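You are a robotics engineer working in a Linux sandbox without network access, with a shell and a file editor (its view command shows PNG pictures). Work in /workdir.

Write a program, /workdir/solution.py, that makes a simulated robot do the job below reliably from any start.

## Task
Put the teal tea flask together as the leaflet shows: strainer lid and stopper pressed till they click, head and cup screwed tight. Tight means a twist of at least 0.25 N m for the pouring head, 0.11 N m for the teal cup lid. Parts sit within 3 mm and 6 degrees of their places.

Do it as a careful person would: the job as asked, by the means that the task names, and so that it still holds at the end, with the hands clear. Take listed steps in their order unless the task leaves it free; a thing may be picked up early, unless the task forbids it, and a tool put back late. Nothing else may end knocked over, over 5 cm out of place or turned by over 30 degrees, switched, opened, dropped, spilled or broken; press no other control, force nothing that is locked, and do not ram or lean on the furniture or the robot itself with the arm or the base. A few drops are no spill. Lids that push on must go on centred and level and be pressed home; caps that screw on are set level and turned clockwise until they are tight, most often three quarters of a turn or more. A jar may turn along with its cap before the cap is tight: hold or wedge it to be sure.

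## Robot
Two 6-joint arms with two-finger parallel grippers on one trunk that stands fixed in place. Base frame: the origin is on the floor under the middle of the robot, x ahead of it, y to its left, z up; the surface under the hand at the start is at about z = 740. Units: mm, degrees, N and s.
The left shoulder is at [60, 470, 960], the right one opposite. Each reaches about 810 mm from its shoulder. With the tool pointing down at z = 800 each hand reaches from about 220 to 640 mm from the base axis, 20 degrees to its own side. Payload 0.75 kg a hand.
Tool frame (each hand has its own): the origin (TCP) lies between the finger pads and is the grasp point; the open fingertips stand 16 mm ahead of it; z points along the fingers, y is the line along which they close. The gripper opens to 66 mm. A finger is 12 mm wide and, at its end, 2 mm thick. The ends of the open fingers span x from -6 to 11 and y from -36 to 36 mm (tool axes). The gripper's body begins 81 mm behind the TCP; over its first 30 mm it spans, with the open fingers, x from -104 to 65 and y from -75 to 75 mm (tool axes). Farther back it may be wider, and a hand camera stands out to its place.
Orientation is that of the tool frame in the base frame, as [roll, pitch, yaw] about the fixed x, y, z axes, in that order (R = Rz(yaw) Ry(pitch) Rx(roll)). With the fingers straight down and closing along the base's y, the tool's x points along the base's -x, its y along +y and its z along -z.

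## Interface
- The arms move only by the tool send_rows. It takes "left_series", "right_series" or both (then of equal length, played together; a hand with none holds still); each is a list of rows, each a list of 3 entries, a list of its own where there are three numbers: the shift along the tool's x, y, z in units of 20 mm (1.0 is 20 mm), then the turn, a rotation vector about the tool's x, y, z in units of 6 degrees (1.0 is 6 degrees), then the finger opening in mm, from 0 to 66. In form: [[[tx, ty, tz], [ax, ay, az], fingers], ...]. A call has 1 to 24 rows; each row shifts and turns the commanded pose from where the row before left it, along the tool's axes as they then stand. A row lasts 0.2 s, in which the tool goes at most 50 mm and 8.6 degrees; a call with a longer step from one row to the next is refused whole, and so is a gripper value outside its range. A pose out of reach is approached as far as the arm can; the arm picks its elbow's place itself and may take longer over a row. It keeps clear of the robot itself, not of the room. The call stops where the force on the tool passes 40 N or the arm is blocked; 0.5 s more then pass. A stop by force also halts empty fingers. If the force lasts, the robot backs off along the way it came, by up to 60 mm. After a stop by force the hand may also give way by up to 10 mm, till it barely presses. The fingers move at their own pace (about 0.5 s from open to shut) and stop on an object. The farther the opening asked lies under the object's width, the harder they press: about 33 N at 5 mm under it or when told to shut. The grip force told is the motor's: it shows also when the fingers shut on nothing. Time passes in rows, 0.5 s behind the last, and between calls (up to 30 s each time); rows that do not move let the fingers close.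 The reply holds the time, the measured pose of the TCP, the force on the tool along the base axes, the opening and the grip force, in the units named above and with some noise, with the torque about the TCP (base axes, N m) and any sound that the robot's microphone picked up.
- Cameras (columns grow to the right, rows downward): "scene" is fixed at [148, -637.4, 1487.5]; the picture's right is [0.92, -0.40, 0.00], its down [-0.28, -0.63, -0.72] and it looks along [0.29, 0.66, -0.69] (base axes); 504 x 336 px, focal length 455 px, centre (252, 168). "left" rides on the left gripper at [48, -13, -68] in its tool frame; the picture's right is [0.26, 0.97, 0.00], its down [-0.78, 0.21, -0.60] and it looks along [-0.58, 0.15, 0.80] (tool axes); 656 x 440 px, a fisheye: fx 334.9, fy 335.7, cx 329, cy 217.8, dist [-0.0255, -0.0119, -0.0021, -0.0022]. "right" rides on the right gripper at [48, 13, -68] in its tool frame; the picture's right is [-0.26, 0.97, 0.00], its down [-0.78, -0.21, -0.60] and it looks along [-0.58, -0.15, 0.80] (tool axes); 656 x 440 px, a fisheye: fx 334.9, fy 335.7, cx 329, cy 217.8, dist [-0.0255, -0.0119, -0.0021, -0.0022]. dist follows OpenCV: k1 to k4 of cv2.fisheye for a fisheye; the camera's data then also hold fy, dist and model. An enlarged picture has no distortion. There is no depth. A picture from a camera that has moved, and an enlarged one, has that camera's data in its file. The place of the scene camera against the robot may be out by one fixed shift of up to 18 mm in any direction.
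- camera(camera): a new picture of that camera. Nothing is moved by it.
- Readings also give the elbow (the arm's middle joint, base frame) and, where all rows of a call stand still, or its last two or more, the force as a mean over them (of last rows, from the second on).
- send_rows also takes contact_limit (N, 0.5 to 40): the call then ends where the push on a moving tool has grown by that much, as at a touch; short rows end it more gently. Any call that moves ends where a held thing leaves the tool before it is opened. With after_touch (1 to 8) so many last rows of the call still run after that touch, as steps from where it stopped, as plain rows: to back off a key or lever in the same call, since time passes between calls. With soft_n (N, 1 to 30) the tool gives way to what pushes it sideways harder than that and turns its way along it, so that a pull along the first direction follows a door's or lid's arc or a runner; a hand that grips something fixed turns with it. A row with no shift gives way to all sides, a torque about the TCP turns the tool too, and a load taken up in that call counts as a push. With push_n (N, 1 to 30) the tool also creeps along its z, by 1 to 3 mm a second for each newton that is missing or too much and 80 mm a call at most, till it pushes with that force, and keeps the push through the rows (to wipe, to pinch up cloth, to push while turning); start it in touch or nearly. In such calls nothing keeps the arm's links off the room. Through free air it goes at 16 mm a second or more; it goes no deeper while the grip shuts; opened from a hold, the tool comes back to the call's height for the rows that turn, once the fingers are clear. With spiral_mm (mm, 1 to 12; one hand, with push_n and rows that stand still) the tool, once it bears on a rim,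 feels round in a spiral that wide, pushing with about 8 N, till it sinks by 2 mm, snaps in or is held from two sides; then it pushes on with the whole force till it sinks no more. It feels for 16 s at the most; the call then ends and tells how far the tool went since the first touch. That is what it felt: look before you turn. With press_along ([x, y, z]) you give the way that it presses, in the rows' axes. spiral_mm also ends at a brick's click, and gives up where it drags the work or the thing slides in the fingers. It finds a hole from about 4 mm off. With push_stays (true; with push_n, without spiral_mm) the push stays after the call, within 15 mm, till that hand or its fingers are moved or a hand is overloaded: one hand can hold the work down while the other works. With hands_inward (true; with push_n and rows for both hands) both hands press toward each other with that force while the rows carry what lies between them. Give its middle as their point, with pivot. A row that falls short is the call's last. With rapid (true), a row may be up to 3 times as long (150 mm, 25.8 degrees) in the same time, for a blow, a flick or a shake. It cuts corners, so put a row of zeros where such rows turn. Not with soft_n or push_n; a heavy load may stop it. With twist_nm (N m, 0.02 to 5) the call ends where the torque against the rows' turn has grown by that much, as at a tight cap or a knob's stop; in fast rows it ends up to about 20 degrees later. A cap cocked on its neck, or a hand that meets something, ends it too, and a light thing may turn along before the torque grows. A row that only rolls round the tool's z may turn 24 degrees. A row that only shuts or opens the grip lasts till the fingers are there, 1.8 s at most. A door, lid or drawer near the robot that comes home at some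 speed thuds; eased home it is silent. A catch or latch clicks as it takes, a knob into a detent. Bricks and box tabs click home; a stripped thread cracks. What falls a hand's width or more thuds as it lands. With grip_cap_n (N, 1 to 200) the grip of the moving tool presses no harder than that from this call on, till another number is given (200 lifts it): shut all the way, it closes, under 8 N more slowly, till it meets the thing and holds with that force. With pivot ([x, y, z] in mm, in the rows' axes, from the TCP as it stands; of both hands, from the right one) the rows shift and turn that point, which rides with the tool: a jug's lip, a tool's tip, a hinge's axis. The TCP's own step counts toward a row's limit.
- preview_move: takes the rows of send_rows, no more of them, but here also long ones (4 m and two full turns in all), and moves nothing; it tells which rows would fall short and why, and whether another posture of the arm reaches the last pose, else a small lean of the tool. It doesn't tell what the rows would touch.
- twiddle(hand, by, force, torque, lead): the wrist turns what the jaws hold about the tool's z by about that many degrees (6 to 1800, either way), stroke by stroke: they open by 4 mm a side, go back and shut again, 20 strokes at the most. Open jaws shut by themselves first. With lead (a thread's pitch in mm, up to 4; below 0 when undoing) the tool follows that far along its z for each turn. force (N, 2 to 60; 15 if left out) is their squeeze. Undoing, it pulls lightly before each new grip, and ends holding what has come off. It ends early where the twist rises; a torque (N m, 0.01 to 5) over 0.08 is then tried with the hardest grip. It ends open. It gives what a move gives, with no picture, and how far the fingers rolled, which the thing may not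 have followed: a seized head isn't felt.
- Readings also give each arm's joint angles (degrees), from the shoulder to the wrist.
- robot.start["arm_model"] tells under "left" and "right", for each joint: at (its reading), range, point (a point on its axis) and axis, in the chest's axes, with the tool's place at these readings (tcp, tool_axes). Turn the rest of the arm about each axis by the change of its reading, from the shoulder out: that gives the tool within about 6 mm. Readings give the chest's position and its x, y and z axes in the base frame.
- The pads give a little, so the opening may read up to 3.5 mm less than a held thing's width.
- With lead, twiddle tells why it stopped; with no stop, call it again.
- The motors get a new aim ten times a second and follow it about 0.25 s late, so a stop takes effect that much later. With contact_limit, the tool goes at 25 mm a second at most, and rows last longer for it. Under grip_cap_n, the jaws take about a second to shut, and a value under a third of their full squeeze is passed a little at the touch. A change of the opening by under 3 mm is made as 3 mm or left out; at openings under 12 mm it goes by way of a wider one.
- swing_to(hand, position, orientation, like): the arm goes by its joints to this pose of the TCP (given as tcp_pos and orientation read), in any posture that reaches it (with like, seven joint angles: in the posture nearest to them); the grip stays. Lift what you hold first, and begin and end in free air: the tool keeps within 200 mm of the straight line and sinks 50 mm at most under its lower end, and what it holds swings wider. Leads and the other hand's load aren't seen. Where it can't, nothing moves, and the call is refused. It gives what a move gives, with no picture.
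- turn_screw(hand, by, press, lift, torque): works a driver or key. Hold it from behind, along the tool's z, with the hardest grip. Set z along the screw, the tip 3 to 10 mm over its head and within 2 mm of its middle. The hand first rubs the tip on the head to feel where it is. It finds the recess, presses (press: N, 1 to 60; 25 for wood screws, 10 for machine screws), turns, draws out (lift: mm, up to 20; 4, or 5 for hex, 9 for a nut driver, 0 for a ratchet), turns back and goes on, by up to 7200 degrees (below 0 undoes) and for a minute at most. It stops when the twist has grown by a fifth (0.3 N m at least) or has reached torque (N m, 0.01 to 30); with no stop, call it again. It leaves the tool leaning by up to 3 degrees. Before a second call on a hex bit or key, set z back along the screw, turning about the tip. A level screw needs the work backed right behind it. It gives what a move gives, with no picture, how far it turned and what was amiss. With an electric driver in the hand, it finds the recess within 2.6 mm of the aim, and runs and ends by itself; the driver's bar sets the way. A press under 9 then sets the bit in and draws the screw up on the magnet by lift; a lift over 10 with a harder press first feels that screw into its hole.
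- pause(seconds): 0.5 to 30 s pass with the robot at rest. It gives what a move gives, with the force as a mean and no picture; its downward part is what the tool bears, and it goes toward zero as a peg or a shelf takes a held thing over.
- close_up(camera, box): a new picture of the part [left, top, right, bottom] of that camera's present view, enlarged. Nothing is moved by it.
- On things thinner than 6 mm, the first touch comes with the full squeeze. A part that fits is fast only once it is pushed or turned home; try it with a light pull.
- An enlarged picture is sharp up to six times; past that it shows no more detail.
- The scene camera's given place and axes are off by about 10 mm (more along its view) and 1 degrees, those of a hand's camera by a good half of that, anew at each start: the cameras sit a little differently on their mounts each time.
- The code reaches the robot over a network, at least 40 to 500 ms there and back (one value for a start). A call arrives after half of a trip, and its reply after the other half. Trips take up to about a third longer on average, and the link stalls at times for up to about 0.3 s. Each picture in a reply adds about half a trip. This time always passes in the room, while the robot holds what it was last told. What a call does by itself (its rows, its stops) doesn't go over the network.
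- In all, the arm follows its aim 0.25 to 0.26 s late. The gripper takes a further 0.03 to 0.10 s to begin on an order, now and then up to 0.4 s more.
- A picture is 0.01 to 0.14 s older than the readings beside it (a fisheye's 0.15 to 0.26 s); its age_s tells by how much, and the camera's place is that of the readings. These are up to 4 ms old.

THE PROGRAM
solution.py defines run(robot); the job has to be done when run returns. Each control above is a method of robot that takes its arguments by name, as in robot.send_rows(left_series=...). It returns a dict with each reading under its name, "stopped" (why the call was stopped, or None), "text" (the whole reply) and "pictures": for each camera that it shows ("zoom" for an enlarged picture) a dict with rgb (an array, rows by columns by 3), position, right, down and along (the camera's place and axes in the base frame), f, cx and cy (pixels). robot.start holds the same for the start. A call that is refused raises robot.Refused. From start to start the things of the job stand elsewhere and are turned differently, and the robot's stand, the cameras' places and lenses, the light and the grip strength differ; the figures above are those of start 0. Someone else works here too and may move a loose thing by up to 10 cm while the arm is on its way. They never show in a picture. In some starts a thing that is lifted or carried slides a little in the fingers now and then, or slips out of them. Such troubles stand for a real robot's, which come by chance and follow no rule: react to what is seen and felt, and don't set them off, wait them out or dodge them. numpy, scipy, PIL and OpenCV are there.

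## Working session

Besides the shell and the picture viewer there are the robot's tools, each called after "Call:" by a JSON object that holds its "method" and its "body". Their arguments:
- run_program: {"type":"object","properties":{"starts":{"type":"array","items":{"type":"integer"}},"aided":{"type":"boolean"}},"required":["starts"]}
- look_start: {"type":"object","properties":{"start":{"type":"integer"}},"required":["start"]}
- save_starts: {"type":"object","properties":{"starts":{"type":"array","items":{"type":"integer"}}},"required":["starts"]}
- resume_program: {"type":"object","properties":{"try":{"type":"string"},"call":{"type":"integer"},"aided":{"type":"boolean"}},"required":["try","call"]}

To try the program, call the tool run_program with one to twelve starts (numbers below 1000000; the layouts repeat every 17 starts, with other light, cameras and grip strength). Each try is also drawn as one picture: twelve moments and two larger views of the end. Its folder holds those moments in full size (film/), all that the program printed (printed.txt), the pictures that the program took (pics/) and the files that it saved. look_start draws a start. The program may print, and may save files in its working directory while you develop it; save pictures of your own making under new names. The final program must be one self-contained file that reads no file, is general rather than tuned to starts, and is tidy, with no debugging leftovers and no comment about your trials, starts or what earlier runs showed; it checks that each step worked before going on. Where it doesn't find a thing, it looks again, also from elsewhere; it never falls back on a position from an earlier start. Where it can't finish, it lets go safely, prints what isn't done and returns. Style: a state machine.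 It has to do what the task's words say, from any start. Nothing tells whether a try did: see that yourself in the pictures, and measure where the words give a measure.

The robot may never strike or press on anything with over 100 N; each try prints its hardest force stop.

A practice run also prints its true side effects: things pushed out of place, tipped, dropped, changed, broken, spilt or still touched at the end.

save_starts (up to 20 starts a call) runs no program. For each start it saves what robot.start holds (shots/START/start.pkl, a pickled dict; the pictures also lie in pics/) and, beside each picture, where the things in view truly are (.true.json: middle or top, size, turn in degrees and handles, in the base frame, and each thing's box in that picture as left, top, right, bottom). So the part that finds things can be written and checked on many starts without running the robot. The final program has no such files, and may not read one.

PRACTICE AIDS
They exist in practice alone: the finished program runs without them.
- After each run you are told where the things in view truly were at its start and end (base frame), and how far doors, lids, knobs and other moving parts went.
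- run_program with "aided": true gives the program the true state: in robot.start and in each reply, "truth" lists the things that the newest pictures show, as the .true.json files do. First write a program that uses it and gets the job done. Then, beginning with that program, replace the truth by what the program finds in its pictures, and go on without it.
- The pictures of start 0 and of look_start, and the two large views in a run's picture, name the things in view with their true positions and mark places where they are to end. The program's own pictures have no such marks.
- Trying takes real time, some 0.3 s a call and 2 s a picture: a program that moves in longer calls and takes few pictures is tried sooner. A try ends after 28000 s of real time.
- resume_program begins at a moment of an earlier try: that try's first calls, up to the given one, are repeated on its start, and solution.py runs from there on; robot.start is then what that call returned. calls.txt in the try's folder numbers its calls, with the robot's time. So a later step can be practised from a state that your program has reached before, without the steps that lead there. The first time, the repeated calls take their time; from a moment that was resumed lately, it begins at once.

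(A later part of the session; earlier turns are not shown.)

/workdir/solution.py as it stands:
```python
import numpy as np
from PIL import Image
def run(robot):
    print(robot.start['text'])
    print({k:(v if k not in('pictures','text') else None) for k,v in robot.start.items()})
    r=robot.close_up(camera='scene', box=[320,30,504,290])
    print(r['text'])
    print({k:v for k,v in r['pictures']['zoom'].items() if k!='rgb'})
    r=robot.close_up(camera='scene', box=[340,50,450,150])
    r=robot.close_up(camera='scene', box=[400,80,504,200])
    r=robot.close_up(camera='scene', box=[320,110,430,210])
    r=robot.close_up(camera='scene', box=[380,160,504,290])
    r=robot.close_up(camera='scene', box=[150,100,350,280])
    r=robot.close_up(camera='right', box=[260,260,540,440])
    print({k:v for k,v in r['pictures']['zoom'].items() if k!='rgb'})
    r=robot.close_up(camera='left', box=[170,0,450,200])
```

View /tmp/a.png

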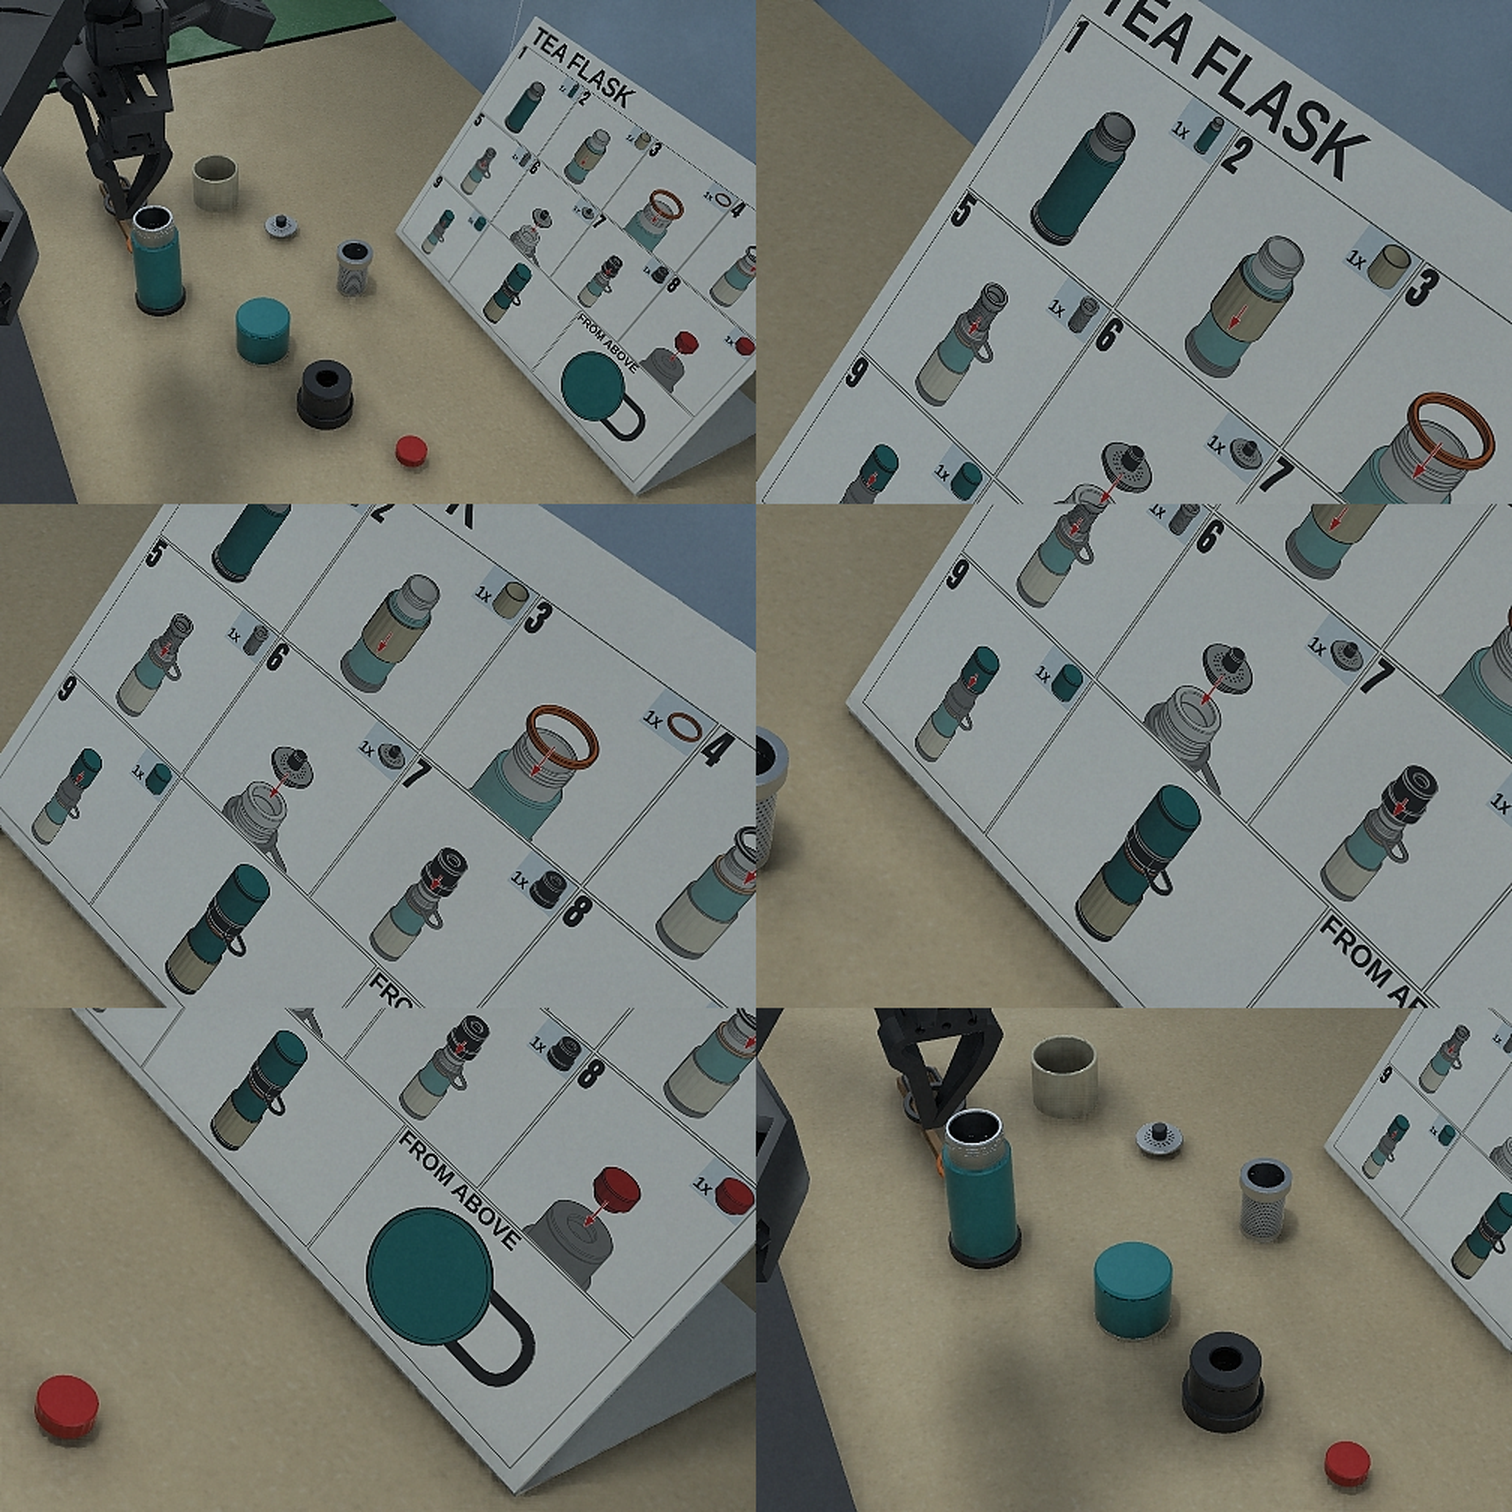

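View /tmp/b.png

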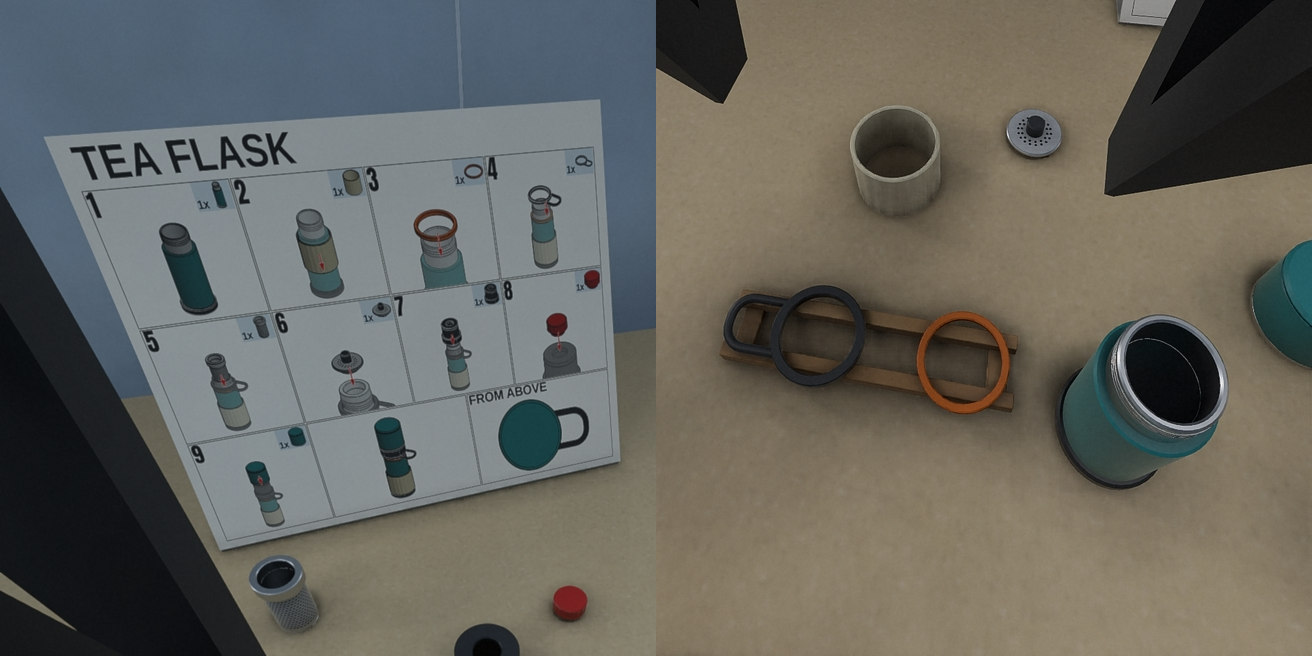

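```bash
cd /workdir; cat > /tmp/l.py <<'EOF'
import json,glob,pickle,numpy as np
from PIL import Image
for s in range(17):
    T={}
    for c in ('scene','left','right'):
        for t in json.load(open(f'shots/{s}/pics/000_{c}.true.json'))['things']: T[t['name']]=t
    st=pickle.load(open(f'shots/{s}/start.pkl','rb'))
    print(s, st['left_tcp_pos'], st['right_tcp_pos'], st['chest position'], st['pictures']['scene']['position'])
    for n,t in T.items(): print('   ',n,t['centre'],t['size'],t['yaw'],t['foot_top_z'])
W=Image.new('RGB',(504*4,336*5))
for s in range(17): W.paste(Image.open(f'shots/{s}/pics/000_scene.png'),((s%4)*504,(s//4)*336))
W.save('/tmp/a.png')
EOF
python3 /tmp/l.py
```

```text
0 [318.5, 155.5, 1058.0] [263.8, -119.6, 1072.2] [0.1, -0.1, 960.1] [ 148.  -637.4 1487.5]
    teal flask body [337.0, 57.0, 802.0] [58.0, 58.0, 124.0] -6.0 [740.0, 864.0]
    grip sleeve [463.0, 205.0, 765.0] [59.0, 59.0, 50.0] 173.0 [740.0, 790.0]
    orange seal [350.0, 140.0, 754.0] [52.0, 52.0, 4.0] -88.0 [752.0, 756.0]
    carry ring [347.0, 240.0, 755.0] [84.0, 55.0, 6.0] 92.0 [752.0, 758.0]
    leaf basket [549.0, -13.0, 770.0] [41.0, 41.0, 60.0] 101.0 [740.0, 800.0]
    strainer lid [515.0, 114.0, 750.0] [41.0, 41.0, 21.0] -171.0 [740.0, 761.0]
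    pouring head [443.0, -157.0, 764.0] [58.0, 58.0, 48.0] 158.0 [740.0, 788.0]
    red stopper [493.0, -246.0, 749.0] [30.0, 30.0, 18.0] -60.0 [740.0, 758.0]
    teal cup lid [417.0, -57.0, 765.0] [58.0, 58.0, 51.0] 156.0 [740.0, 791.0]
    ring rest [348.0, 195.0, 746.0] [170.0, 38.0, 12.0] -88.0 [740.0, 752.0]
1 [334.0, 118.4, 994.3] [325.8, -138.4, 1031.1] [-0.0, 0.0, 960.1] [ 221.8  914.8 1698.9]
    teal flask body [510.0, 53.0, 802.0] [58.0, 58.0, 124.0] -151.0 [740.0, 864.0]
    grip sleeve [674.0, 278.0, 765.0] [59.0, 59.0, 50.0] -86.0 [740.0, 790.0]
    orange seal [397.0, 184.0, 754.0] [52.0, 52.0, 4.0] -80.0 [752.0, 756.0]
    carry ring [379.0, 282.0, 755.0] [84.0, 55.0, 6.0] 100.0 [752.0, 758.0]
    leaf basket [312.0, 57.0, 770.0] [41.0, 41.0, 60.0] -158.0 [740.0, 800.0]
    strainer lid [512.0, 210.0, 750.0] [41.0, 41.0, 21.0] 61.0 [740.0, 761.0]
    pouring head [373.0, -350.0, 764.0] [58.0, 58.0, 48.0] 13.0 [740.0, 788.0]
    red stopper [595.0, 52.0, 749.0] [30.0, 30.0, 18.0] -175.0 [740.0, 758.0]
    teal cup lid [440.0, -73.0, 765.0] [58.0, 58.0, 51.0] -167.0 [740.0, 791.0]
    ring rest [387.0, 238.0, 746.0] [170.0, 38.0, 12.0] -80.0 [740.0, 752.0]
2 [316.6, 159.6, 1082.4] [270.6, -103.3, 1065.4] [-0.1, 0.0, 960.0] [ 190.4 -643.  1382.6]
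    teal flask body [510.0, 61.0, 802.0] [58.0, 58.0, 124.0] -147.0 [740.0, 864.0]
    grip sleeve [322.0, 182.0, 765.0] [59.0, 59.0, 50.0] 143.0 [740.0, 790.0]
    orange seal [438.0, 259.0, 754.0] [52.0, 52.0, 4.0] -117.0 [752.0, 756.0]
    carry ring [483.0, 348.0, 755.0] [84.0, 55.0, 6.0] 63.0 [752.0, 758.0]
    leaf basket [322.0, 11.0, 770.0] [41.0, 41.0, 60.0] 3.0 [740.0, 800.0]
    strainer lid [540.0, 177.0, 750.0] [41.0, 41.0, 21.0] -4.0 [740.0, 761.0]
    pouring head [458.0, -31.0, 764.0] [58.0, 58.0, 48.0] 18.0 [740.0, 788.0]
    red stopper [365.0, -222.0, 749.0] [30.0, 30.0, 18.0] 147.0 [740.0, 758.0]
    teal cup lid [531.0, -253.0, 765.0] [58.0, 58.0, 51.0] -44.0 [740.0, 791.0]
    ring rest [463.0, 308.0, 746.0] [170.0, 38.0, 12.0] -117.0 [740.0, 752.0]
3 [327.3, 134.9, 1030.5] [377.0, -180.9, 994.7] [-0.1, -0.1, 960.0] [ 237.3 -639.3 1242.9]
    teal flask body [503.0, -98.0, 802.0] [58.0, 58.0, 124.0] 137.0 [740.0, 864.0]
    grip sleeve [306.0, 143.0, 765.0] [59.0, 59.0, 50.0] 79.0 [740.0, 790.0]
    orange seal [505.0, 257.0, 754.0] [52.0, 52.0, 4.0] -72.0 [752.0, 756.0]
    carry ring [474.0, 352.0, 755.0] [84.0, 55.0, 6.0] 108.0 [752.0, 758.0]
    leaf basket [378.0, -97.0, 770.0] [41.0, 41.0, 60.0] 15.0 [740.0, 800.0]
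    strainer lid [424.0, 143.0, 750.0] [41.0, 41.0, 21.0] 48.0 [740.0, 761.0]
    pouring head [470.0, 34.0, 764.0] [58.0, 58.0, 48.0] 165.0 [740.0, 788.0]
    red stopper [382.0, -12.0, 749.0] [30.0, 30.0, 18.0] 107.0 [740.0, 758.0]
    teal cup lid [405.0, -174.0, 765.0] [58.0, 58.0, 51.0] -23.0 [740.0, 791.0]
    ring rest [488.0, 310.0, 746.0] [170.0, 38.0, 12.0] -72.0 [740.0, 752.0]
    leaflet [737.0, 8.0, 873.0] [420.0, 193.0, 265.0] -86.0 [740.0, 1005.0]
4 [313.4, 165.5, 1098.5] [277.7, -83.5, 1064.9] [-0.1, -0.2, 960.0] [ 192.8  709.1 1486.5]
    teal flask body [322.0, 65.0, 802.0] [58.0, 58.0, 124.0] -32.0 [740.0, 864.0]
    grip sleeve [441.0, 128.0, 765.0] [59.0, 59.0, 50.0] 5.0 [740.0, 790.0]
    orange seal [478.0, 230.0, 754.0] [52.0, 52.0, 4.0] -89.0 [752.0, 756.0]
    carry ring [477.0, 330.0, 755.0] [84.0, 55.0, 6.0] 91.0 [752.0, 758.0]
    leaf basket [563.0, 31.0, 770.0] [41.0, 41.0, 60.0] -64.0 [740.0, 800.0]
    strainer lid [358.0, 439.0, 750.0] [41.0, 41.0, 21.0] -22.0 [740.0, 761.0]
    pouring head [378.0, -49.0, 764.0] [58.0, 58.0, 48.0] -18.0 [740.0, 788.0]
    red stopper [558.0, -73.0, 749.0] [30.0, 30.0, 18.0] 132.0 [740.0, 758.0]
    teal cup lid [459.0, -284.0, 765.0] [58.0, 58.0, 51.0] -71.0 [740.0, 791.0]
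    ring rest [478.0, 285.0, 746.0] [170.0, 38.0, 12.0] -89.0 [740.0, 752.0]
5 [350.5, 48.5, 993.0] [392.4, -374.9, 1117.0] [0.1, 0.0, 960.0] [ 370.  -692.  1459.1]
    teal flask body [528.0, -294.0, 802.0] [58.0, 58.0, 124.0] 85.0 [740.0, 864.0]
    grip sleeve [431.0, -78.0, 765.0] [59.0, 59.0, 50.0] 158.0 [740.0, 790.0]
    orange seal [339.0, 118.0, 754.0] [52.0, 52.0, 4.0] -81.0 [752.0, 756.0]
    carry ring [323.0, 217.0, 755.0] [84.0, 55.0, 6.0] 99.0 [752.0, 758.0]
    leaf basket [566.0, -179.0, 770.0] [41.0, 41.0, 60.0] -111.0 [740.0, 800.0]
    strainer lid [591.0, 164.0, 750.0] [41.0, 41.0, 21.0] -112.0 [740.0, 761.0]
    pouring head [443.0, 76.0, 764.0] [58.0, 58.0, 48.0] 31.0 [740.0, 788.0]
    red stopper [446.0, -270.0, 749.0] [30.0, 30.0, 18.0] -58.0 [740.0, 758.0]
    teal cup lid [313.0, -236.0, 765.0] [58.0, 58.0, 51.0] 22.0 [740.0, 791.0]
    ring rest [330.0, 173.0, 746.0] [170.0, 38.0, 12.0] -81.0 [740.0, 752.0]
6 [307.9, 175.7, 1070.3] [345.6, -77.6, 1019.1] [0.3, 0.1, 959.9] [  36.2 -366.9 1553.6]
    teal flask body [456.0, 87.0, 802.0] [58.0, 58.0, 124.0] 6.0 [740.0, 864.0]
    grip sleeve [455.0, -52.0, 765.0] [59.0, 59.0, 50.0] 169.0 [740.0, 790.0]
    orange seal [521.0, 309.0, 754.0] [52.0, 52.0, 4.0] -92.0 [752.0, 756.0]
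    carry ring [524.0, 408.0, 755.0] [84.0, 55.0, 6.0] 88.0 [752.0, 758.0]
    leaf basket [327.0, -11.0, 770.0] [41.0, 41.0, 60.0] -3.0 [740.0, 800.0]
    strainer lid [588.0, 111.0, 750.0] [41.0, 41.0, 21.0] -174.0 [740.0, 761.0]
    pouring head [383.0, 191.0, 764.0] [58.0, 58.0, 48.0] 151.0 [740.0, 788.0]
    red stopper [543.0, -41.0, 749.0] [30.0, 30.0, 18.0] 9.0 [740.0, 758.0]
    teal cup lid [563.0, -159.0, 765.0] [58.0, 58.0, 51.0] -152.0 [740.0, 791.0]
    ring rest [523.0, 364.0, 746.0] [170.0, 38.0, 12.0] -92.0 [740.0, 752.0]
    leaflet [739.0, 55.0, 873.0] [420.0, 193.0, 265.0] -87.0 [740.0, 1005.0]
7 [342.5, 89.4, 993.7] [269.1, -108.2, 1079.7] [-0.2, -0.1, 959.8] [ 328.8  540.1 1532.4]
    teal flask body [547.0, -208.0, 802.0] [58.0, 58.0, 124.0] 63.0 [740.0, 864.0]
    grip sleeve [556.0, 148.0, 765.0] [59.0, 59.0, 50.0] 6.0 [740.0, 790.0]
    orange seal [440.0, 121.0, 754.0] [52.0, 52.0, 4.0] -88.0 [752.0, 756.0]
    carry ring [437.0, 220.0, 755.0] [84.0, 55.0, 6.0] 92.0 [752.0, 758.0]
    leaf basket [408.0, 25.0, 770.0] [41.0, 41.0, 60.0] 85.0 [740.0, 800.0]
    strainer lid [531.0, 14.0, 750.0] [41.0, 41.0, 21.0] -149.0 [740.0, 761.0]
    pouring head [335.0, 146.0, 764.0] [58.0, 58.0, 48.0] 107.0 [740.0, 788.0]
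    red stopper [471.0, -63.0, 749.0] [30.0, 30.0, 18.0] 100.0 [740.0, 758.0]
    teal cup lid [250.0, -17.0, 765.0] [58.0, 58.0, 51.0] -164.0 [740.0, 791.0]
    ring rest [438.0, 176.0, 746.0] [170.0, 38.0, 12.0] -88.0 [740.0, 752.0]
    leaflet [761.0, 24.0, 873.0] [420.0, 193.0, 265.0] -95.0 [740.0, 1005.0]
8 [340.5, 96.6, 994.0] [360.9, -212.0, 1042.6] [0.1, 0.0, 959.9] [ 195.5 -707.5 1447.7]
    teal flask body [389.0, 59.0, 802.0] [58.0, 58.0, 124.0] 66.0 [740.0, 864.0]
    grip sleeve [567.0, 7.0, 765.0] [59.0, 59.0, 50.0] 174.0 [740.0, 790.0]
    orange seal [482.0, 155.0, 754.0] [52.0, 52.0, 4.0] -62.0 [752.0, 756.0]
    carry ring [435.0, 243.0, 755.0] [84.0, 55.0, 6.0] 118.0 [752.0, 758.0]
    leaf basket [542.0, -93.0, 770.0] [41.0, 41.0, 60.0] 130.0 [740.0, 800.0]
    strainer lid [484.0, 10.0, 750.0] [41.0, 41.0, 21.0] -62.0 [740.0, 761.0]
    pouring head [371.0, -206.0, 764.0] [58.0, 58.0, 48.0] -165.0 [740.0, 788.0]
    red stopper [549.0, -381.0, 749.0] [30.0, 30.0, 18.0] 58.0 [740.0, 758.0]
    teal cup lid [481.0, -185.0, 765.0] [58.0, 58.0, 51.0] 129.0 [740.0, 791.0]
    ring rest [456.0, 203.0, 746.0] [170.0, 38.0, 12.0] -62.0 [740.0, 752.0]
9 [330.6, 127.8, 1043.4] [323.4, -145.6, 1060.0] [-0.0, -0.0, 959.8] [-431.3 -862.4 2029. ]
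    teal flask body [453.0, -16.0, 802.0] [58.0, 58.0, 124.0] -51.0 [740.0, 864.0]
    grip sleeve [306.0, 237.0, 765.0] [59.0, 59.0, 50.0] -168.0 [740.0, 790.0]
    orange seal [525.0, 195.0, 754.0] [52.0, 52.0, 4.0] -68.0 [752.0, 756.0]
    carry ring [488.0, 287.0, 755.0] [84.0, 55.0, 6.0] 112.0 [752.0, 758.0]
    leaf basket [615.0, -141.0, 770.0] [41.0, 41.0, 60.0] 141.0 [740.0, 800.0]
    strainer lid [377.0, 79.0, 750.0] [41.0, 41.0, 21.0] 108.0 [740.0, 761.0]
    pouring head [320.0, -311.0, 764.0] [58.0, 58.0, 48.0] -46.0 [740.0, 788.0]
    red stopper [547.0, 81.0, 749.0] [30.0, 30.0, 18.0] 174.0 [740.0, 758.0]
    teal cup lid [332.0, 0.0, 765.0] [58.0, 58.0, 51.0] -96.0 [740.0, 791.0]
    ring rest [505.0, 246.0, 746.0] [170.0, 38.0, 12.0] -68.0 [740.0, 752.0]
10 [362.5, 209.1, 1051.5] [275.8, -90.7, 1071.3] [-0.1, 0.0, 960.0] [ 369.3  754.5 1448.2]
    teal flask body [420.0, -101.0, 802.0] [58.0, 58.0, 124.0] -138.0 [740.0, 864.0]
    grip sleeve [569.0, -24.0, 765.0] [59.0, 59.0, 50.0] 42.0 [740.0, 790.0]
    orange seal [466.0, 267.0, 754.0] [52.0, 52.0, 4.0] -80.0 [752.0, 756.0]
    carry ring [449.0, 365.0, 755.0] [84.0, 55.0, 6.0] 100.0 [752.0, 758.0]
    leaf basket [584.0, 378.0, 770.0] [41.0, 41.0, 60.0] -170.0 [740.0, 800.0]
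    strainer lid [307.0, 215.0, 750.0] [41.0, 41.0, 21.0] -9.0 [740.0, 761.0]
    pouring head [389.0, 4.0, 764.0] [58.0, 58.0, 48.0] -106.0 [740.0, 788.0]
    red stopper [446.0, 167.0, 749.0] [30.0, 30.0, 18.0] 178.0 [740.0, 758.0]
    teal cup lid [583.0, -298.0, 765.0] [58.0, 58.0, 51.0] -103.0 [740.0, 791.0]
    ring rest [457.0, 321.0, 746.0] [170.0, 38.0, 12.0] -80.0 [740.0, 752.0]
11 [362.2, 209.0, 1025.4] [338.2, -103.2, 995.1] [-0.0, 0.0, 960.0] [ 302.6  844.1 1389.2]
    teal flask body [481.0, 32.0, 802.0] [58.0, 58.0, 124.0] 98.0 [740.0, 864.0]
    grip sleeve [313.0, 344.0, 765.0] [59.0, 59.0, 50.0] -25.0 [740.0, 790.0]
    orange seal [461.0, 323.0, 754.0] [52.0, 52.0, 4.0] -103.0 [752.0, 756.0]
    carry ring [483.0, 420.0, 755.0] [84.0, 55.0, 6.0] 77.0 [752.0, 758.0]
    leaf basket [608.0, 109.0, 770.0] [41.0, 41.0, 60.0] 99.0 [740.0, 800.0]
    strainer lid [319.0, 150.0, 750.0] [41.0, 41.0, 21.0] -154.0 [740.0, 761.0]
    pouring head [297.0, -152.0, 764.0] [58.0, 58.0, 48.0] 173.0 [740.0, 788.0]
    red stopper [367.0, -3.0, 749.0] [30.0, 30.0, 18.0] -51.0 [740.0, 758.0]
    teal cup lid [465.0, 150.0, 765.0] [58.0, 58.0, 51.0] -3.0 [740.0, 791.0]
    ring rest [473.0, 377.0, 746.0] [170.0, 38.0, 12.0] -103.0 [740.0, 752.0]
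12 [369.0, 323.0, 1076.0] [347.7, -63.4, 993.0] [-0.0, -0.0, 960.1] [ 337.7  806.7 1397.1]
    teal flask body [353.0, 187.0, 802.0] [58.0, 58.0, 124.0] 28.0 [740.0, 864.0]
    grip sleeve [617.0, 410.0, 765.0] [59.0, 59.0, 50.0] 173.0 [740.0, 790.0]
    orange seal [506.0, 253.0, 754.0] [52.0, 52.0, 4.0] -55.0 [752.0, 756.0]
    carry ring [449.0, 335.0, 755.0] [84.0, 55.0, 6.0] 125.0 [752.0, 758.0]
    leaf basket [452.0, 173.0, 770.0] [41.0, 41.0, 60.0] 179.0 [740.0, 800.0]
    strainer lid [345.0, 408.0, 750.0] [41.0, 41.0, 21.0] -65.0 [740.0, 761.0]
    pouring head [474.0, 70.0, 764.0] [58.0, 58.0, 48.0] 152.0 [740.0, 788.0]
    red stopper [551.0, 79.0, 749.0] [30.0, 30.0, 18.0] -177.0 [740.0, 758.0]
    teal cup lid [503.0, -55.0, 765.0] [58.0, 58.0, 51.0] 151.0 [740.0, 791.0]
    ring rest [474.0, 298.0, 746.0] [170.0, 38.0, 12.0] -55.0 [740.0, 752.0]
13 [346.5, 74.4, 1036.1] [317.8, -157.7, 1026.3] [0.0, -0.0, 959.8] [ 101.7 -300.7 2109.4]
    teal flask body [494.0, -5.0, 802.0] [58.0, 58.0, 124.0] -46.0 [740.0, 864.0]
    grip sleeve [495.0, 222.0, 765.0] [59.0, 59.0, 50.0] 126.0 [740.0, 790.0]
    orange seal [378.0, 139.0, 754.0] [52.0, 52.0, 4.0] -76.0 [752.0, 756.0]
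    carry ring [354.0, 236.0, 755.0] [84.0, 55.0, 6.0] 104.0 [752.0, 758.0]
    leaf basket [523.0, -261.0, 770.0] [41.0, 41.0, 60.0] -136.0 [740.0, 800.0]
    strainer lid [441.0, -178.0, 750.0] [41.0, 41.0, 21.0] 115.0 [740.0, 761.0]
    pouring head [267.0, 18.0, 764.0] [58.0, 58.0, 48.0] -13.0 [740.0, 788.0]
    red stopper [552.0, -118.0, 749.0] [30.0, 30.0, 18.0] 0.0 [740.0, 758.0]
    teal cup lid [258.0, -245.0, 765.0] [58.0, 58.0, 51.0] -11.0 [740.0, 791.0]
    ring rest [365.0, 192.0, 746.0] [170.0, 38.0, 12.0] -76.0 [740.0, 752.0]
14 [360.5, 676.2, 1051.4] [260.9, -127.1, 1093.4] [0.0, 0.0, 960.1] [ -301.  -1063.3  1793.3]
    teal flask body [415.0, -114.0, 802.0] [58.0, 58.0, 124.0] -82.0 [740.0, 864.0]
    grip sleeve [280.0, 136.0, 765.0] [59.0, 59.0, 50.0] 11.0 [740.0, 790.0]
    orange seal [478.0, -19.0, 754.0] [52.0, 52.0, 4.0] -123.0 [752.0, 756.0]
    carry ring [532.0, 65.0, 755.0] [84.0, 55.0, 6.0] 57.0 [752.0, 758.0]
    leaf basket [601.0, 224.0, 770.0] [41.0, 41.0, 60.0] -25.0 [740.0, 800.0]
    strainer lid [626.0, 143.0, 750.0] [41.0, 41.0, 21.0] -44.0 [740.0, 761.0]
    pouring head [508.0, -262.0, 764.0] [58.0, 58.0, 48.0] 66.0 [740.0, 788.0]
    red stopper [603.0, -242.0, 749.0] [30.0, 30.0, 18.0] -119.0 [740.0, 758.0]
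    teal cup lid [584.0, -162.0, 765.0] [58.0, 58.0, 51.0] 148.0 [740.0, 791.0]
15 [430.8, 324.4, 1019.9] [351.9, -40.0, 992.7] [-0.1, 0.0, 960.0] [  23.  -603.  1746.3]
    teal flask body [586.0, 243.0, 802.0] [58.0, 58.0, 124.0] -124.0 [740.0, 864.0]
    grip sleeve [528.0, 370.0, 765.0] [59.0, 59.0, 50.0] -32.0 [740.0, 790.0]
    orange seal [426.0, 259.0, 754.0] [52.0, 52.0, 4.0] -83.0 [752.0, 756.0]
    carry ring [414.0, 358.0, 755.0] [84.0, 55.0, 6.0] 97.0 [752.0, 758.0]
    leaf basket [423.0, 49.0, 770.0] [41.0, 41.0, 60.0] -106.0 [740.0, 800.0]
    strainer lid [510.0, -110.0, 750.0] [41.0, 41.0, 21.0] 51.0 [740.0, 761.0]
    pouring head [562.0, 48.0, 764.0] [58.0, 58.0, 48.0] -49.0 [740.0, 788.0]
    red stopper [395.0, -28.0, 749.0] [30.0, 30.0, 18.0] 38.0 [740.0, 758.0]
    teal cup lid [384.0, -192.0, 765.0] [58.0, 58.0, 51.0] 48.0 [740.0, 791.0]
    ring rest [420.0, 314.0, 746.0] [170.0, 38.0, 12.0] -83.0 [740.0, 752.0]
    leaflet [755.0, -48.0, 873.0] [420.0, 193.0, 265.0] -101.0 [740.0, 1005.0]
16 [284.9, 54.0, 1045.2] [307.0, -176.1, 1103.7] [-0.0, -0.1, 960.0] [ 279.9 -667.9 1451.6]
    teal flask body [519.0, -43.0, 802.0] [58.0, 58.0, 124.0] 46.0 [740.0, 864.0]
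    grip sleeve [561.0, 107.0, 765.0] [59.0, 59.0, 50.0] 14.0 [740.0, 790.0]
    orange seal [387.0, 126.0, 754.0] [52.0, 52.0, 4.0] -98.0 [752.0, 756.0]
    carry ring [401.0, 225.0, 755.0] [84.0, 55.0, 6.0] 82.0 [752.0, 758.0]
    leaf basket [333.0, -93.0, 770.0] [41.0, 41.0, 60.0] -116.0 [740.0, 800.0]
    strainer lid [531.0, 198.0, 750.0] [41.0, 41.0, 21.0] 35.0 [740.0, 761.0]
    pouring head [382.0, -180.0, 764.0] [58.0, 58.0, 48.0] -92.0 [740.0, 788.0]
    red stopper [406.0, -88.0, 749.0] [30.0, 30.0, 18.0] 75.0 [740.0, 758.0]
    teal cup lid [586.0, -194.0, 765.0] [58.0, 58.0, 51.0] 7.0 [740.0, 791.0]
    ring rest [394.0, 181.0, 746.0] [170.0, 38.0, 12.0] -98.0 [740.0, 752.0]
```

View /tmp/a.png

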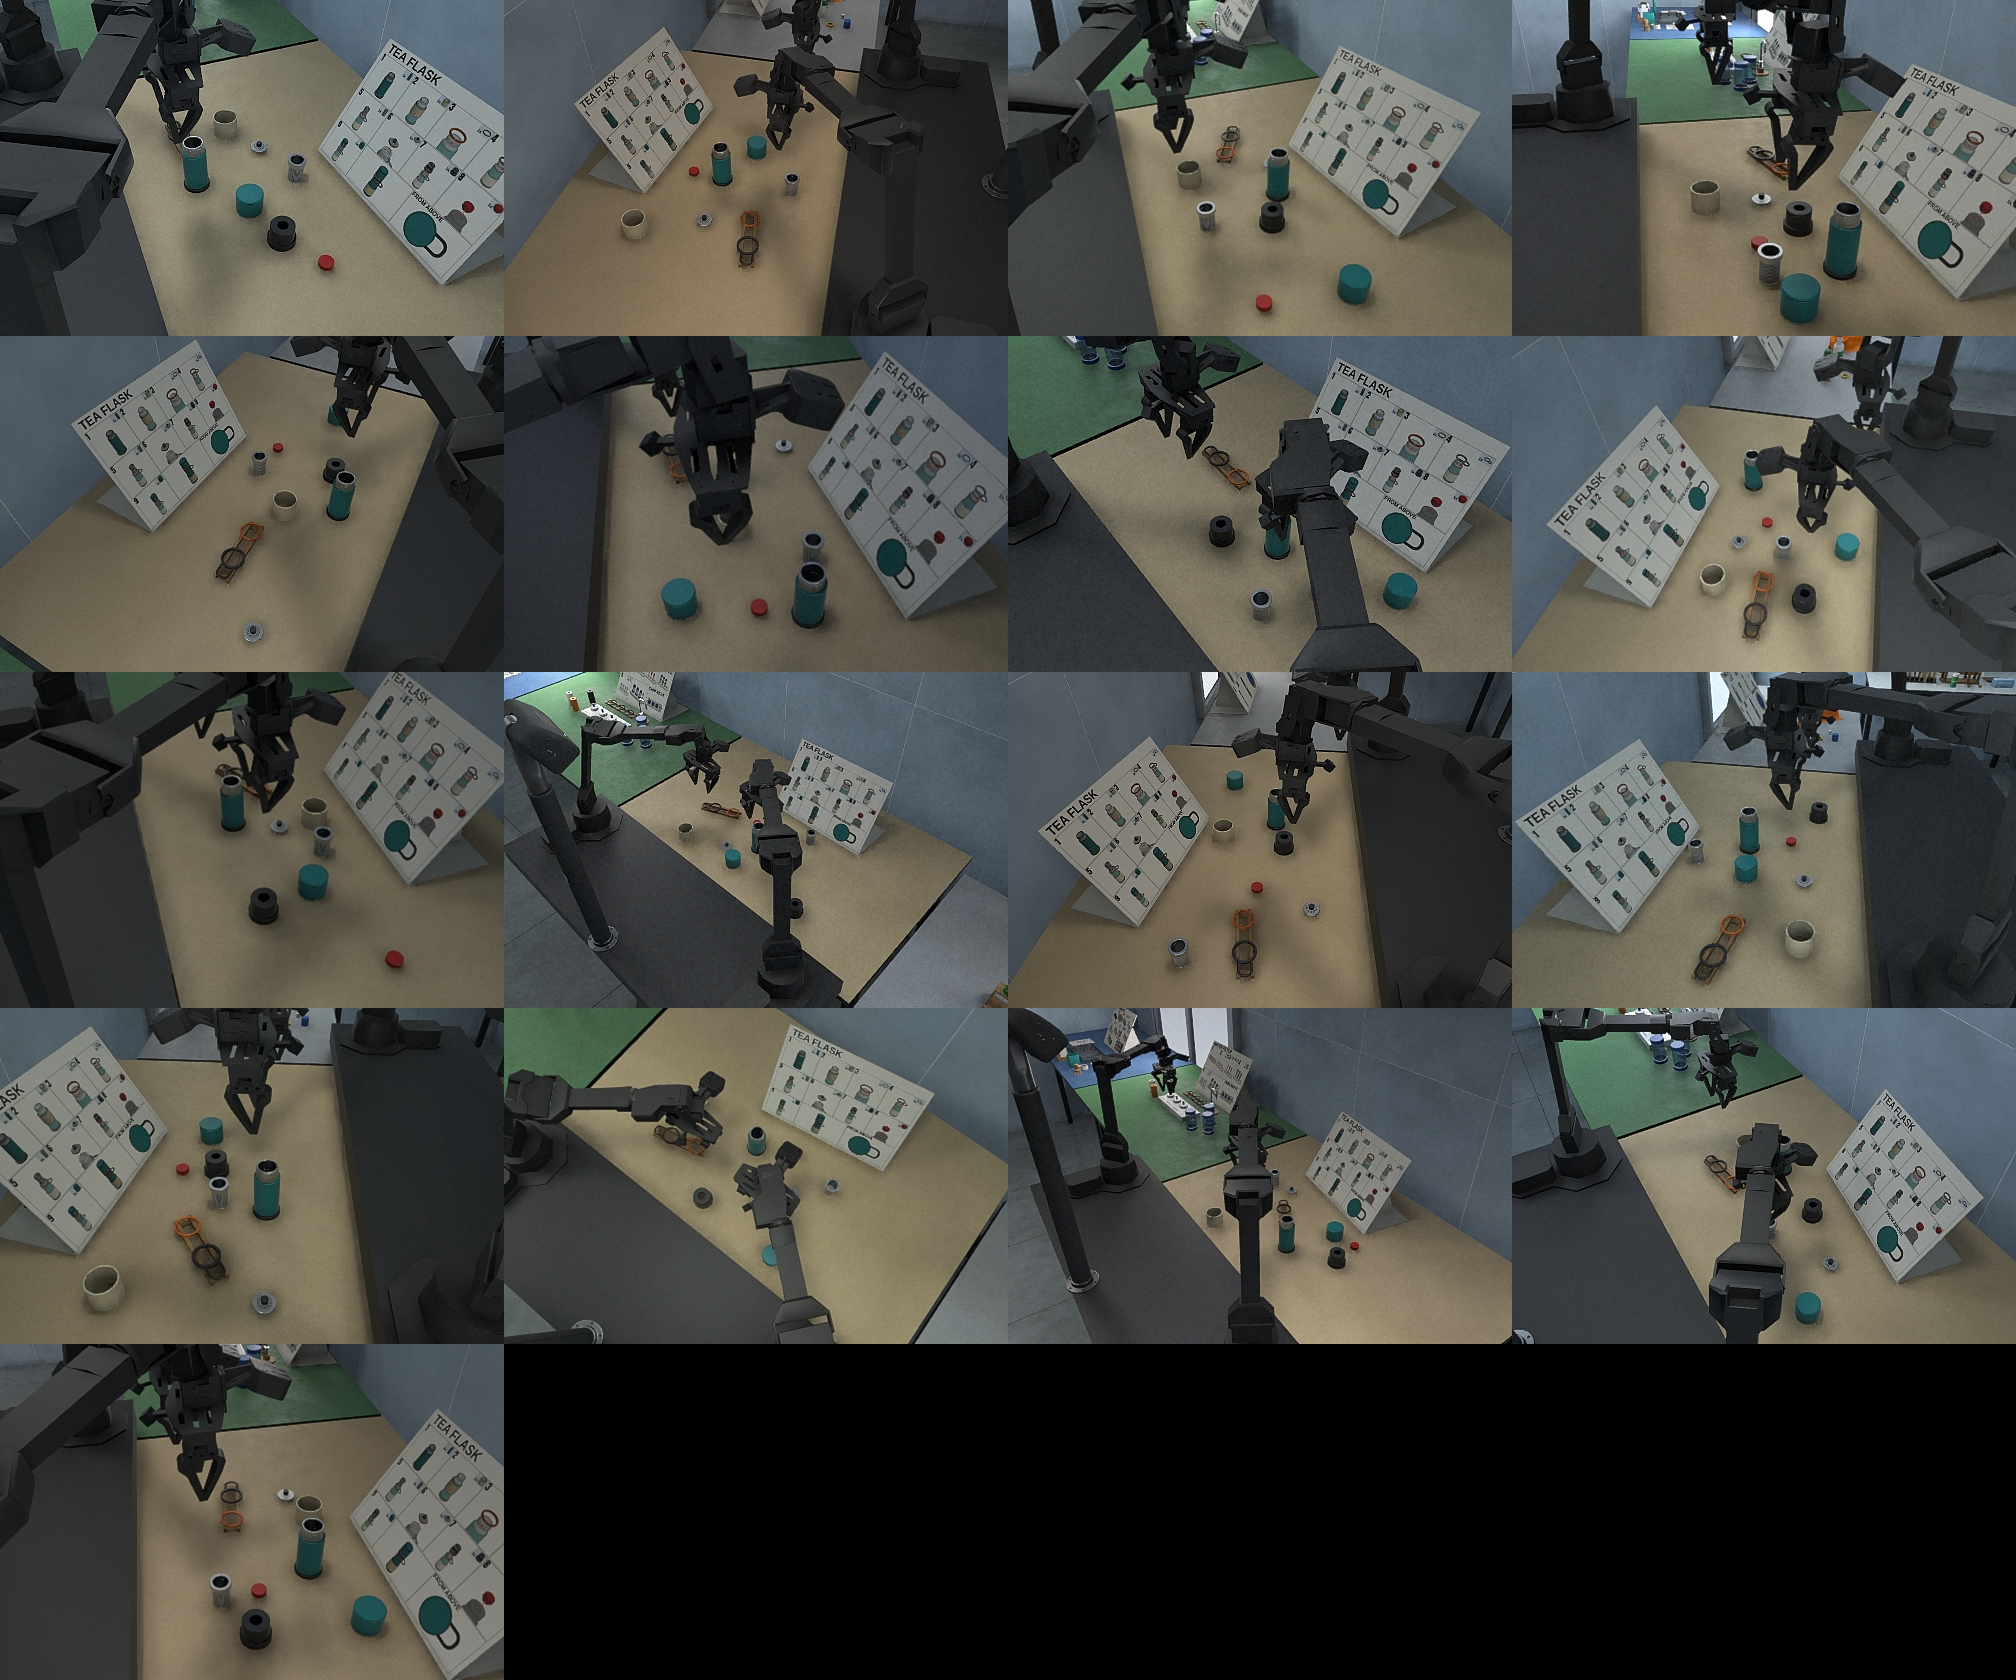

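```bash
mkdir -p /workdir/dev; cd /workdir
cat > dev/base0.py <<'EOF'
import numpy as np, pickle, time
from scipy.spatial.transform import Rotation as Rot
def rpy(o): return Rot.from_euler('xyz', o, degrees=True).as_matrix()
def pose(r,h): return np.array(r[h+'_tcp_pos'],float), rpy(r[h+'_orientation'])
DOWN=np.diag([-1.,1,-1])
def Rz(a): return Rot.from_euler('z',a,degrees=True).as_matrix()
def Ry(a): return Rot.from_euler('y',a,degrees=True).as_matrix()
def Rx(a): return Rot.from_euler('x',a,degrees=True).as_matrix()
def rows(p0,R0,p1,R1,g,step=40,astep=8,n=None):
    rv=Rot.from_matrix(R0.T@R1).as_rotvec()
    if n is None: n=max(1,int(np.ceil(max(np.linalg.norm(p1-p0)/step,np.degrees(np.linalg.norm(rv))/astep))))
    out=[];R=R0
    for i in range(n):
        out.append([list(map(float,R.T@(p1-p0)/n/20)),list(map(float,np.degrees(rv)/n/6)),float(g)])
        R=R@Rot.from_rotvec(rv/n).as_matrix()
    return out
class A:
    def __init__(s,robot,h):
        s.robot=robot;s.h=h;s.p,s.R=pose(robot.start,h);s.g=robot.start[h+'_gripper_width'];s.r=robot.start
    def go(s,p,R=None,g=None,**kw):
        p=np.array(p,float)
        R=s.R if R is None else R
        if g is not None: s.g=g
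        rk={k:kw.pop(k) for k in ('step','astep','n') if k in kw}
        rr=rows(s.p,s.R,p,R,s.g,**rk)
        t=time.time()
        for i in range(0,len(rr),24):
            s.r=s.robot.send_rows(**{s.h+'_series':rr[i:i+24]},**kw)
        s.p,s.R=p,R
        s.show(time.time()-t)
        return s.r
    def show(s,dt=0):
        pm,Rm=pose(s.r,s.h)
        print(s.h,'t',s.r['t'],'cmd',s.p.round(1),'err',(pm-s.p).round(1),'rot',np.degrees(Rot.from_matrix(Rm@s.R.T).as_rotvec()).round(1),'F',s.r[s.h+'_contact_force'],'T',s.r[s.h+'_torque'],'w',s.r[s.h+'_gripper_width'],s.r[s.h+'_grasp_force'],s.r['stopped'],list(s.r['pictures']),'real %.1f'%dt)
EOF
cat dev/base0.py > solution.py; cat >> solution.py <<'EOF'
def run(robot):
    L=A(robot,'left')
    r=L.go(L.p,L.R)
    print(r['text']); print(r.keys())
    r=L.go([330,200,950],DOWN)
    r=L.go(L.p)
    r=robot.pause(seconds=2); L.r=r; L.show()
    for d in ([1,0,0],[1,0,0],[1,0,0],[1,0,0],[1,0,0],[1,0,0],[-1,0,0],[-1,0,0],[-1,0,0],[-1,0,0],[-1,0,0],[-1,0,0],[0,0,2],[0,0,2],[0,0,2],[0,0,2],[0,0,-2],[0,0,-2],[0,0,-2],[0,0,-2],[0,2,0],[0,2,0],[0,2,0],[0,-2,0],[0,-2,0],[0,-2,0]):
        L.go(L.p+d)
    t=time.time();r=robot.camera(camera='left');print(time.time()-t, r['text'], r.keys())
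    t=time.time();r=robot.close_up(camera='left',box=[200,50,450,300]);print(time.time()-t, r['text'], r.keys())
    print(robot.preview_move(left_series=[[[0,-30,0],[0,0,0],66]]))
EOF
```

```text
(no output)
```

Call:
{"method": "run_program", "body": {"starts": [0]}}

```text
start 0: the program ran to its end; ended at 39 s after 33 calls; force stops 0; side effects: none; picture: runs/003_start0/film.png
truly, at the start (base frame, mm): teal flask body middle [337.0, 57.0, 802.0], turned -6.0 degrees; grip sleeve middle [463.0, 205.0, 765.0], turned 173.0 degrees; orange seal middle [350.0, 140.0, 754.0], turned -88.0 degrees; carry ring middle [347.0, 240.0, 755.0], turned 92.0 degrees; leaf basket middle [549.0, -13.0, 770.0], turned 101.0 degrees; strainer lid middle [515.0, 114.0, 750.0], turned -171.0 degrees; pouring head middle [443.0, -157.0, 764.0], turned 158.0 degrees; red stopper middle [493.0, -246.0, 749.0], turned -60.0 degrees; teal cup lid middle [417.0, -57.0, 765.0], turned 156.0 degrees; ring rest middle [348.0, 195.0, 746.0], turned -88.0 degrees
truly, at the end (base frame, mm): teal flask body middle [337.0, 57.0, 802.0], turned -6.0 degrees; grip sleeve middle [463.0, 205.0, 765.0], turned 173.0 degrees; orange seal middle [350.0, 140.0, 754.0], turned -88.0 degrees; carry ring middle [347.0, 240.0, 755.0], turned 92.0 degrees; leaf basket middle [549.0, -13.0, 770.0], turned 101.0 degrees; strainer lid middle [515.0, 114.0, 750.0], turned -171.0 degrees; pouring head middle [443.0, -157.0, 764.0], turned 158.0 degrees; red stopper middle [493.0, -246.0, 749.0], turned -60.0 degrees; teal cup lid middle [417.0, -57.0, 765.0], turned 156.0 degrees; ring rest middle [348.0, 195.0, 746.0], turned -88.0 degrees
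4.2, -3.1, 0.0] T [-0.1, -0.1, -0.02] w 66.0 0.1 None [] real 0.6
left t 23.1 cmd [330. 200. 954.] err [ 0.   0.4 -6.9] rot [0.5 0.7 0.1] F [0.3, -0.9, -3.4] T [-0.09, -0.11, -0.02] w 66.0 0.1 None [] real 0.6
left t 24.4 cmd [330. 200. 956.] err [-0.6  1.4 -8.5] rot [0.8 1.  0.1] F [0.6, -0.2, -3.2] T [-0.1, -0.1, 0.0] w 66.0 0.1 None [] real 0.7
left t 25.6 cmd [330. 200. 958.] err [ -1.    1.8 -10. ] rot [0.9 1.1 0.1] F [0.2, -0.8, -2.8] T [-0.13, -0.11, 0.01] w 66.0 0.1 None [] real 0.7
left t 26.8 cmd [330. 200. 956.] err [-1.   1.6 -7.6] rot [0.8 1.  0.1] F [-0.4, -0.5, -2.7] T [0.01, 0.01, -0.03] w 66.0 0.0 None [] real 0.6
left t 27.9 cmd [330. 200. 954.] err [-0.4  0.9 -5.2] rot [0.7 0.9 0.1] F [3.0, -2.9, -0.8] T [0.12, 0.1, -0.02] w 66.0 0.1 None [] real 0.6
left t 29.1 cmd [330. 200. 952.] err [ 0.   0.2 -3.2] rot [ 0.5  0.7 -0. ] F [1.8, -1.4, -0.2] T [0.11, 0.14, 0.0] w 66.0 0.0 None [] real 0.6
left t 30.2 cmd [330. 200. 950.] err [ 0.8 -0.6 -1.3] rot [ 0.2  0.4 -0. ] F [3.6, -3.9, 0.4] T [0.07, 0.11, -0.04] w 66.0 0.0 None [] real 0.6
left t 31.4 cmd [330. 202. 950.] err [ 0.4 -2.2 -2.6] rot [ 0.2  0.4 -0. ] F [3.3, -3.5, 1.1] T [0.07, 0.12, 0.01] w 66.0 0.2 None [] real 0.7
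left t 32.6 cmd [330. 204. 950.] err [-0.6 -2.3 -4.5] rot [ 0.5  0.7 -0. ] F [3.9, -5.2, 0.5] T [0.12, 0.12, -0.01] w 66.0 0.1 None [] real 0.6
left t 33.8 cmd [330. 206. 950.] err [-0.4 -2.3 -5.4] rot [0.6 0.8 0.1] F [5.4, -5.6, 0.9] T [0.05, 0.12, 0.02] w 66.0 0.1 None [] real 0.6
left t 34.9 cmd [330. 204. 950.] err [-0.3 -0.3 -5.4] rot [0.5 0.7 0.1] F [3.8, -3.1, 0.1] T [0.13, 0.11, 0.01] w 66.0 0.3 None [] real 0.7
left t 36.1 cmd [330. 202. 950.] err [-0.4  1.7 -5.3] rot [0.5 0.7 0.1] F [0.5, 0.1, -2.2] T [-0.02, -0.04, -0.02] w 66.0 0.0 None [] real 0.6
left t 37.3 cmd [330. 200. 950.] err [-0.7  2.  -3.8] rot [0.4 0.6 0.1] F [-1.6, 2.0, -2.6] T [-0.09, -0.1, -0.02] w 66.0 0.0 None [] real 0.7
1.369128704071045 taken dict_keys(['stopped', 'text', 'taken', 'pictures'])
1.314204216003418 2.24 times; it has an f, cx and cy of its own dict_keys(['stopped', 'text', '2.24 times; it has an f, cx and cy of its own', 'pictures'])
{'stopped': None, 'text': 'left hand would fall short: row 1 (row 1: the arm is stretched; short by 364.0 mm and 0.0 degrees; no clear posture reaches the last pose from here)', 'left hand would fall short': 'row 1 (row 1: the arm is stretched; short by 364.0 mm and 0.0 degrees; no clear posture reaches the last pose from here)', 'pictures': {}}
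```

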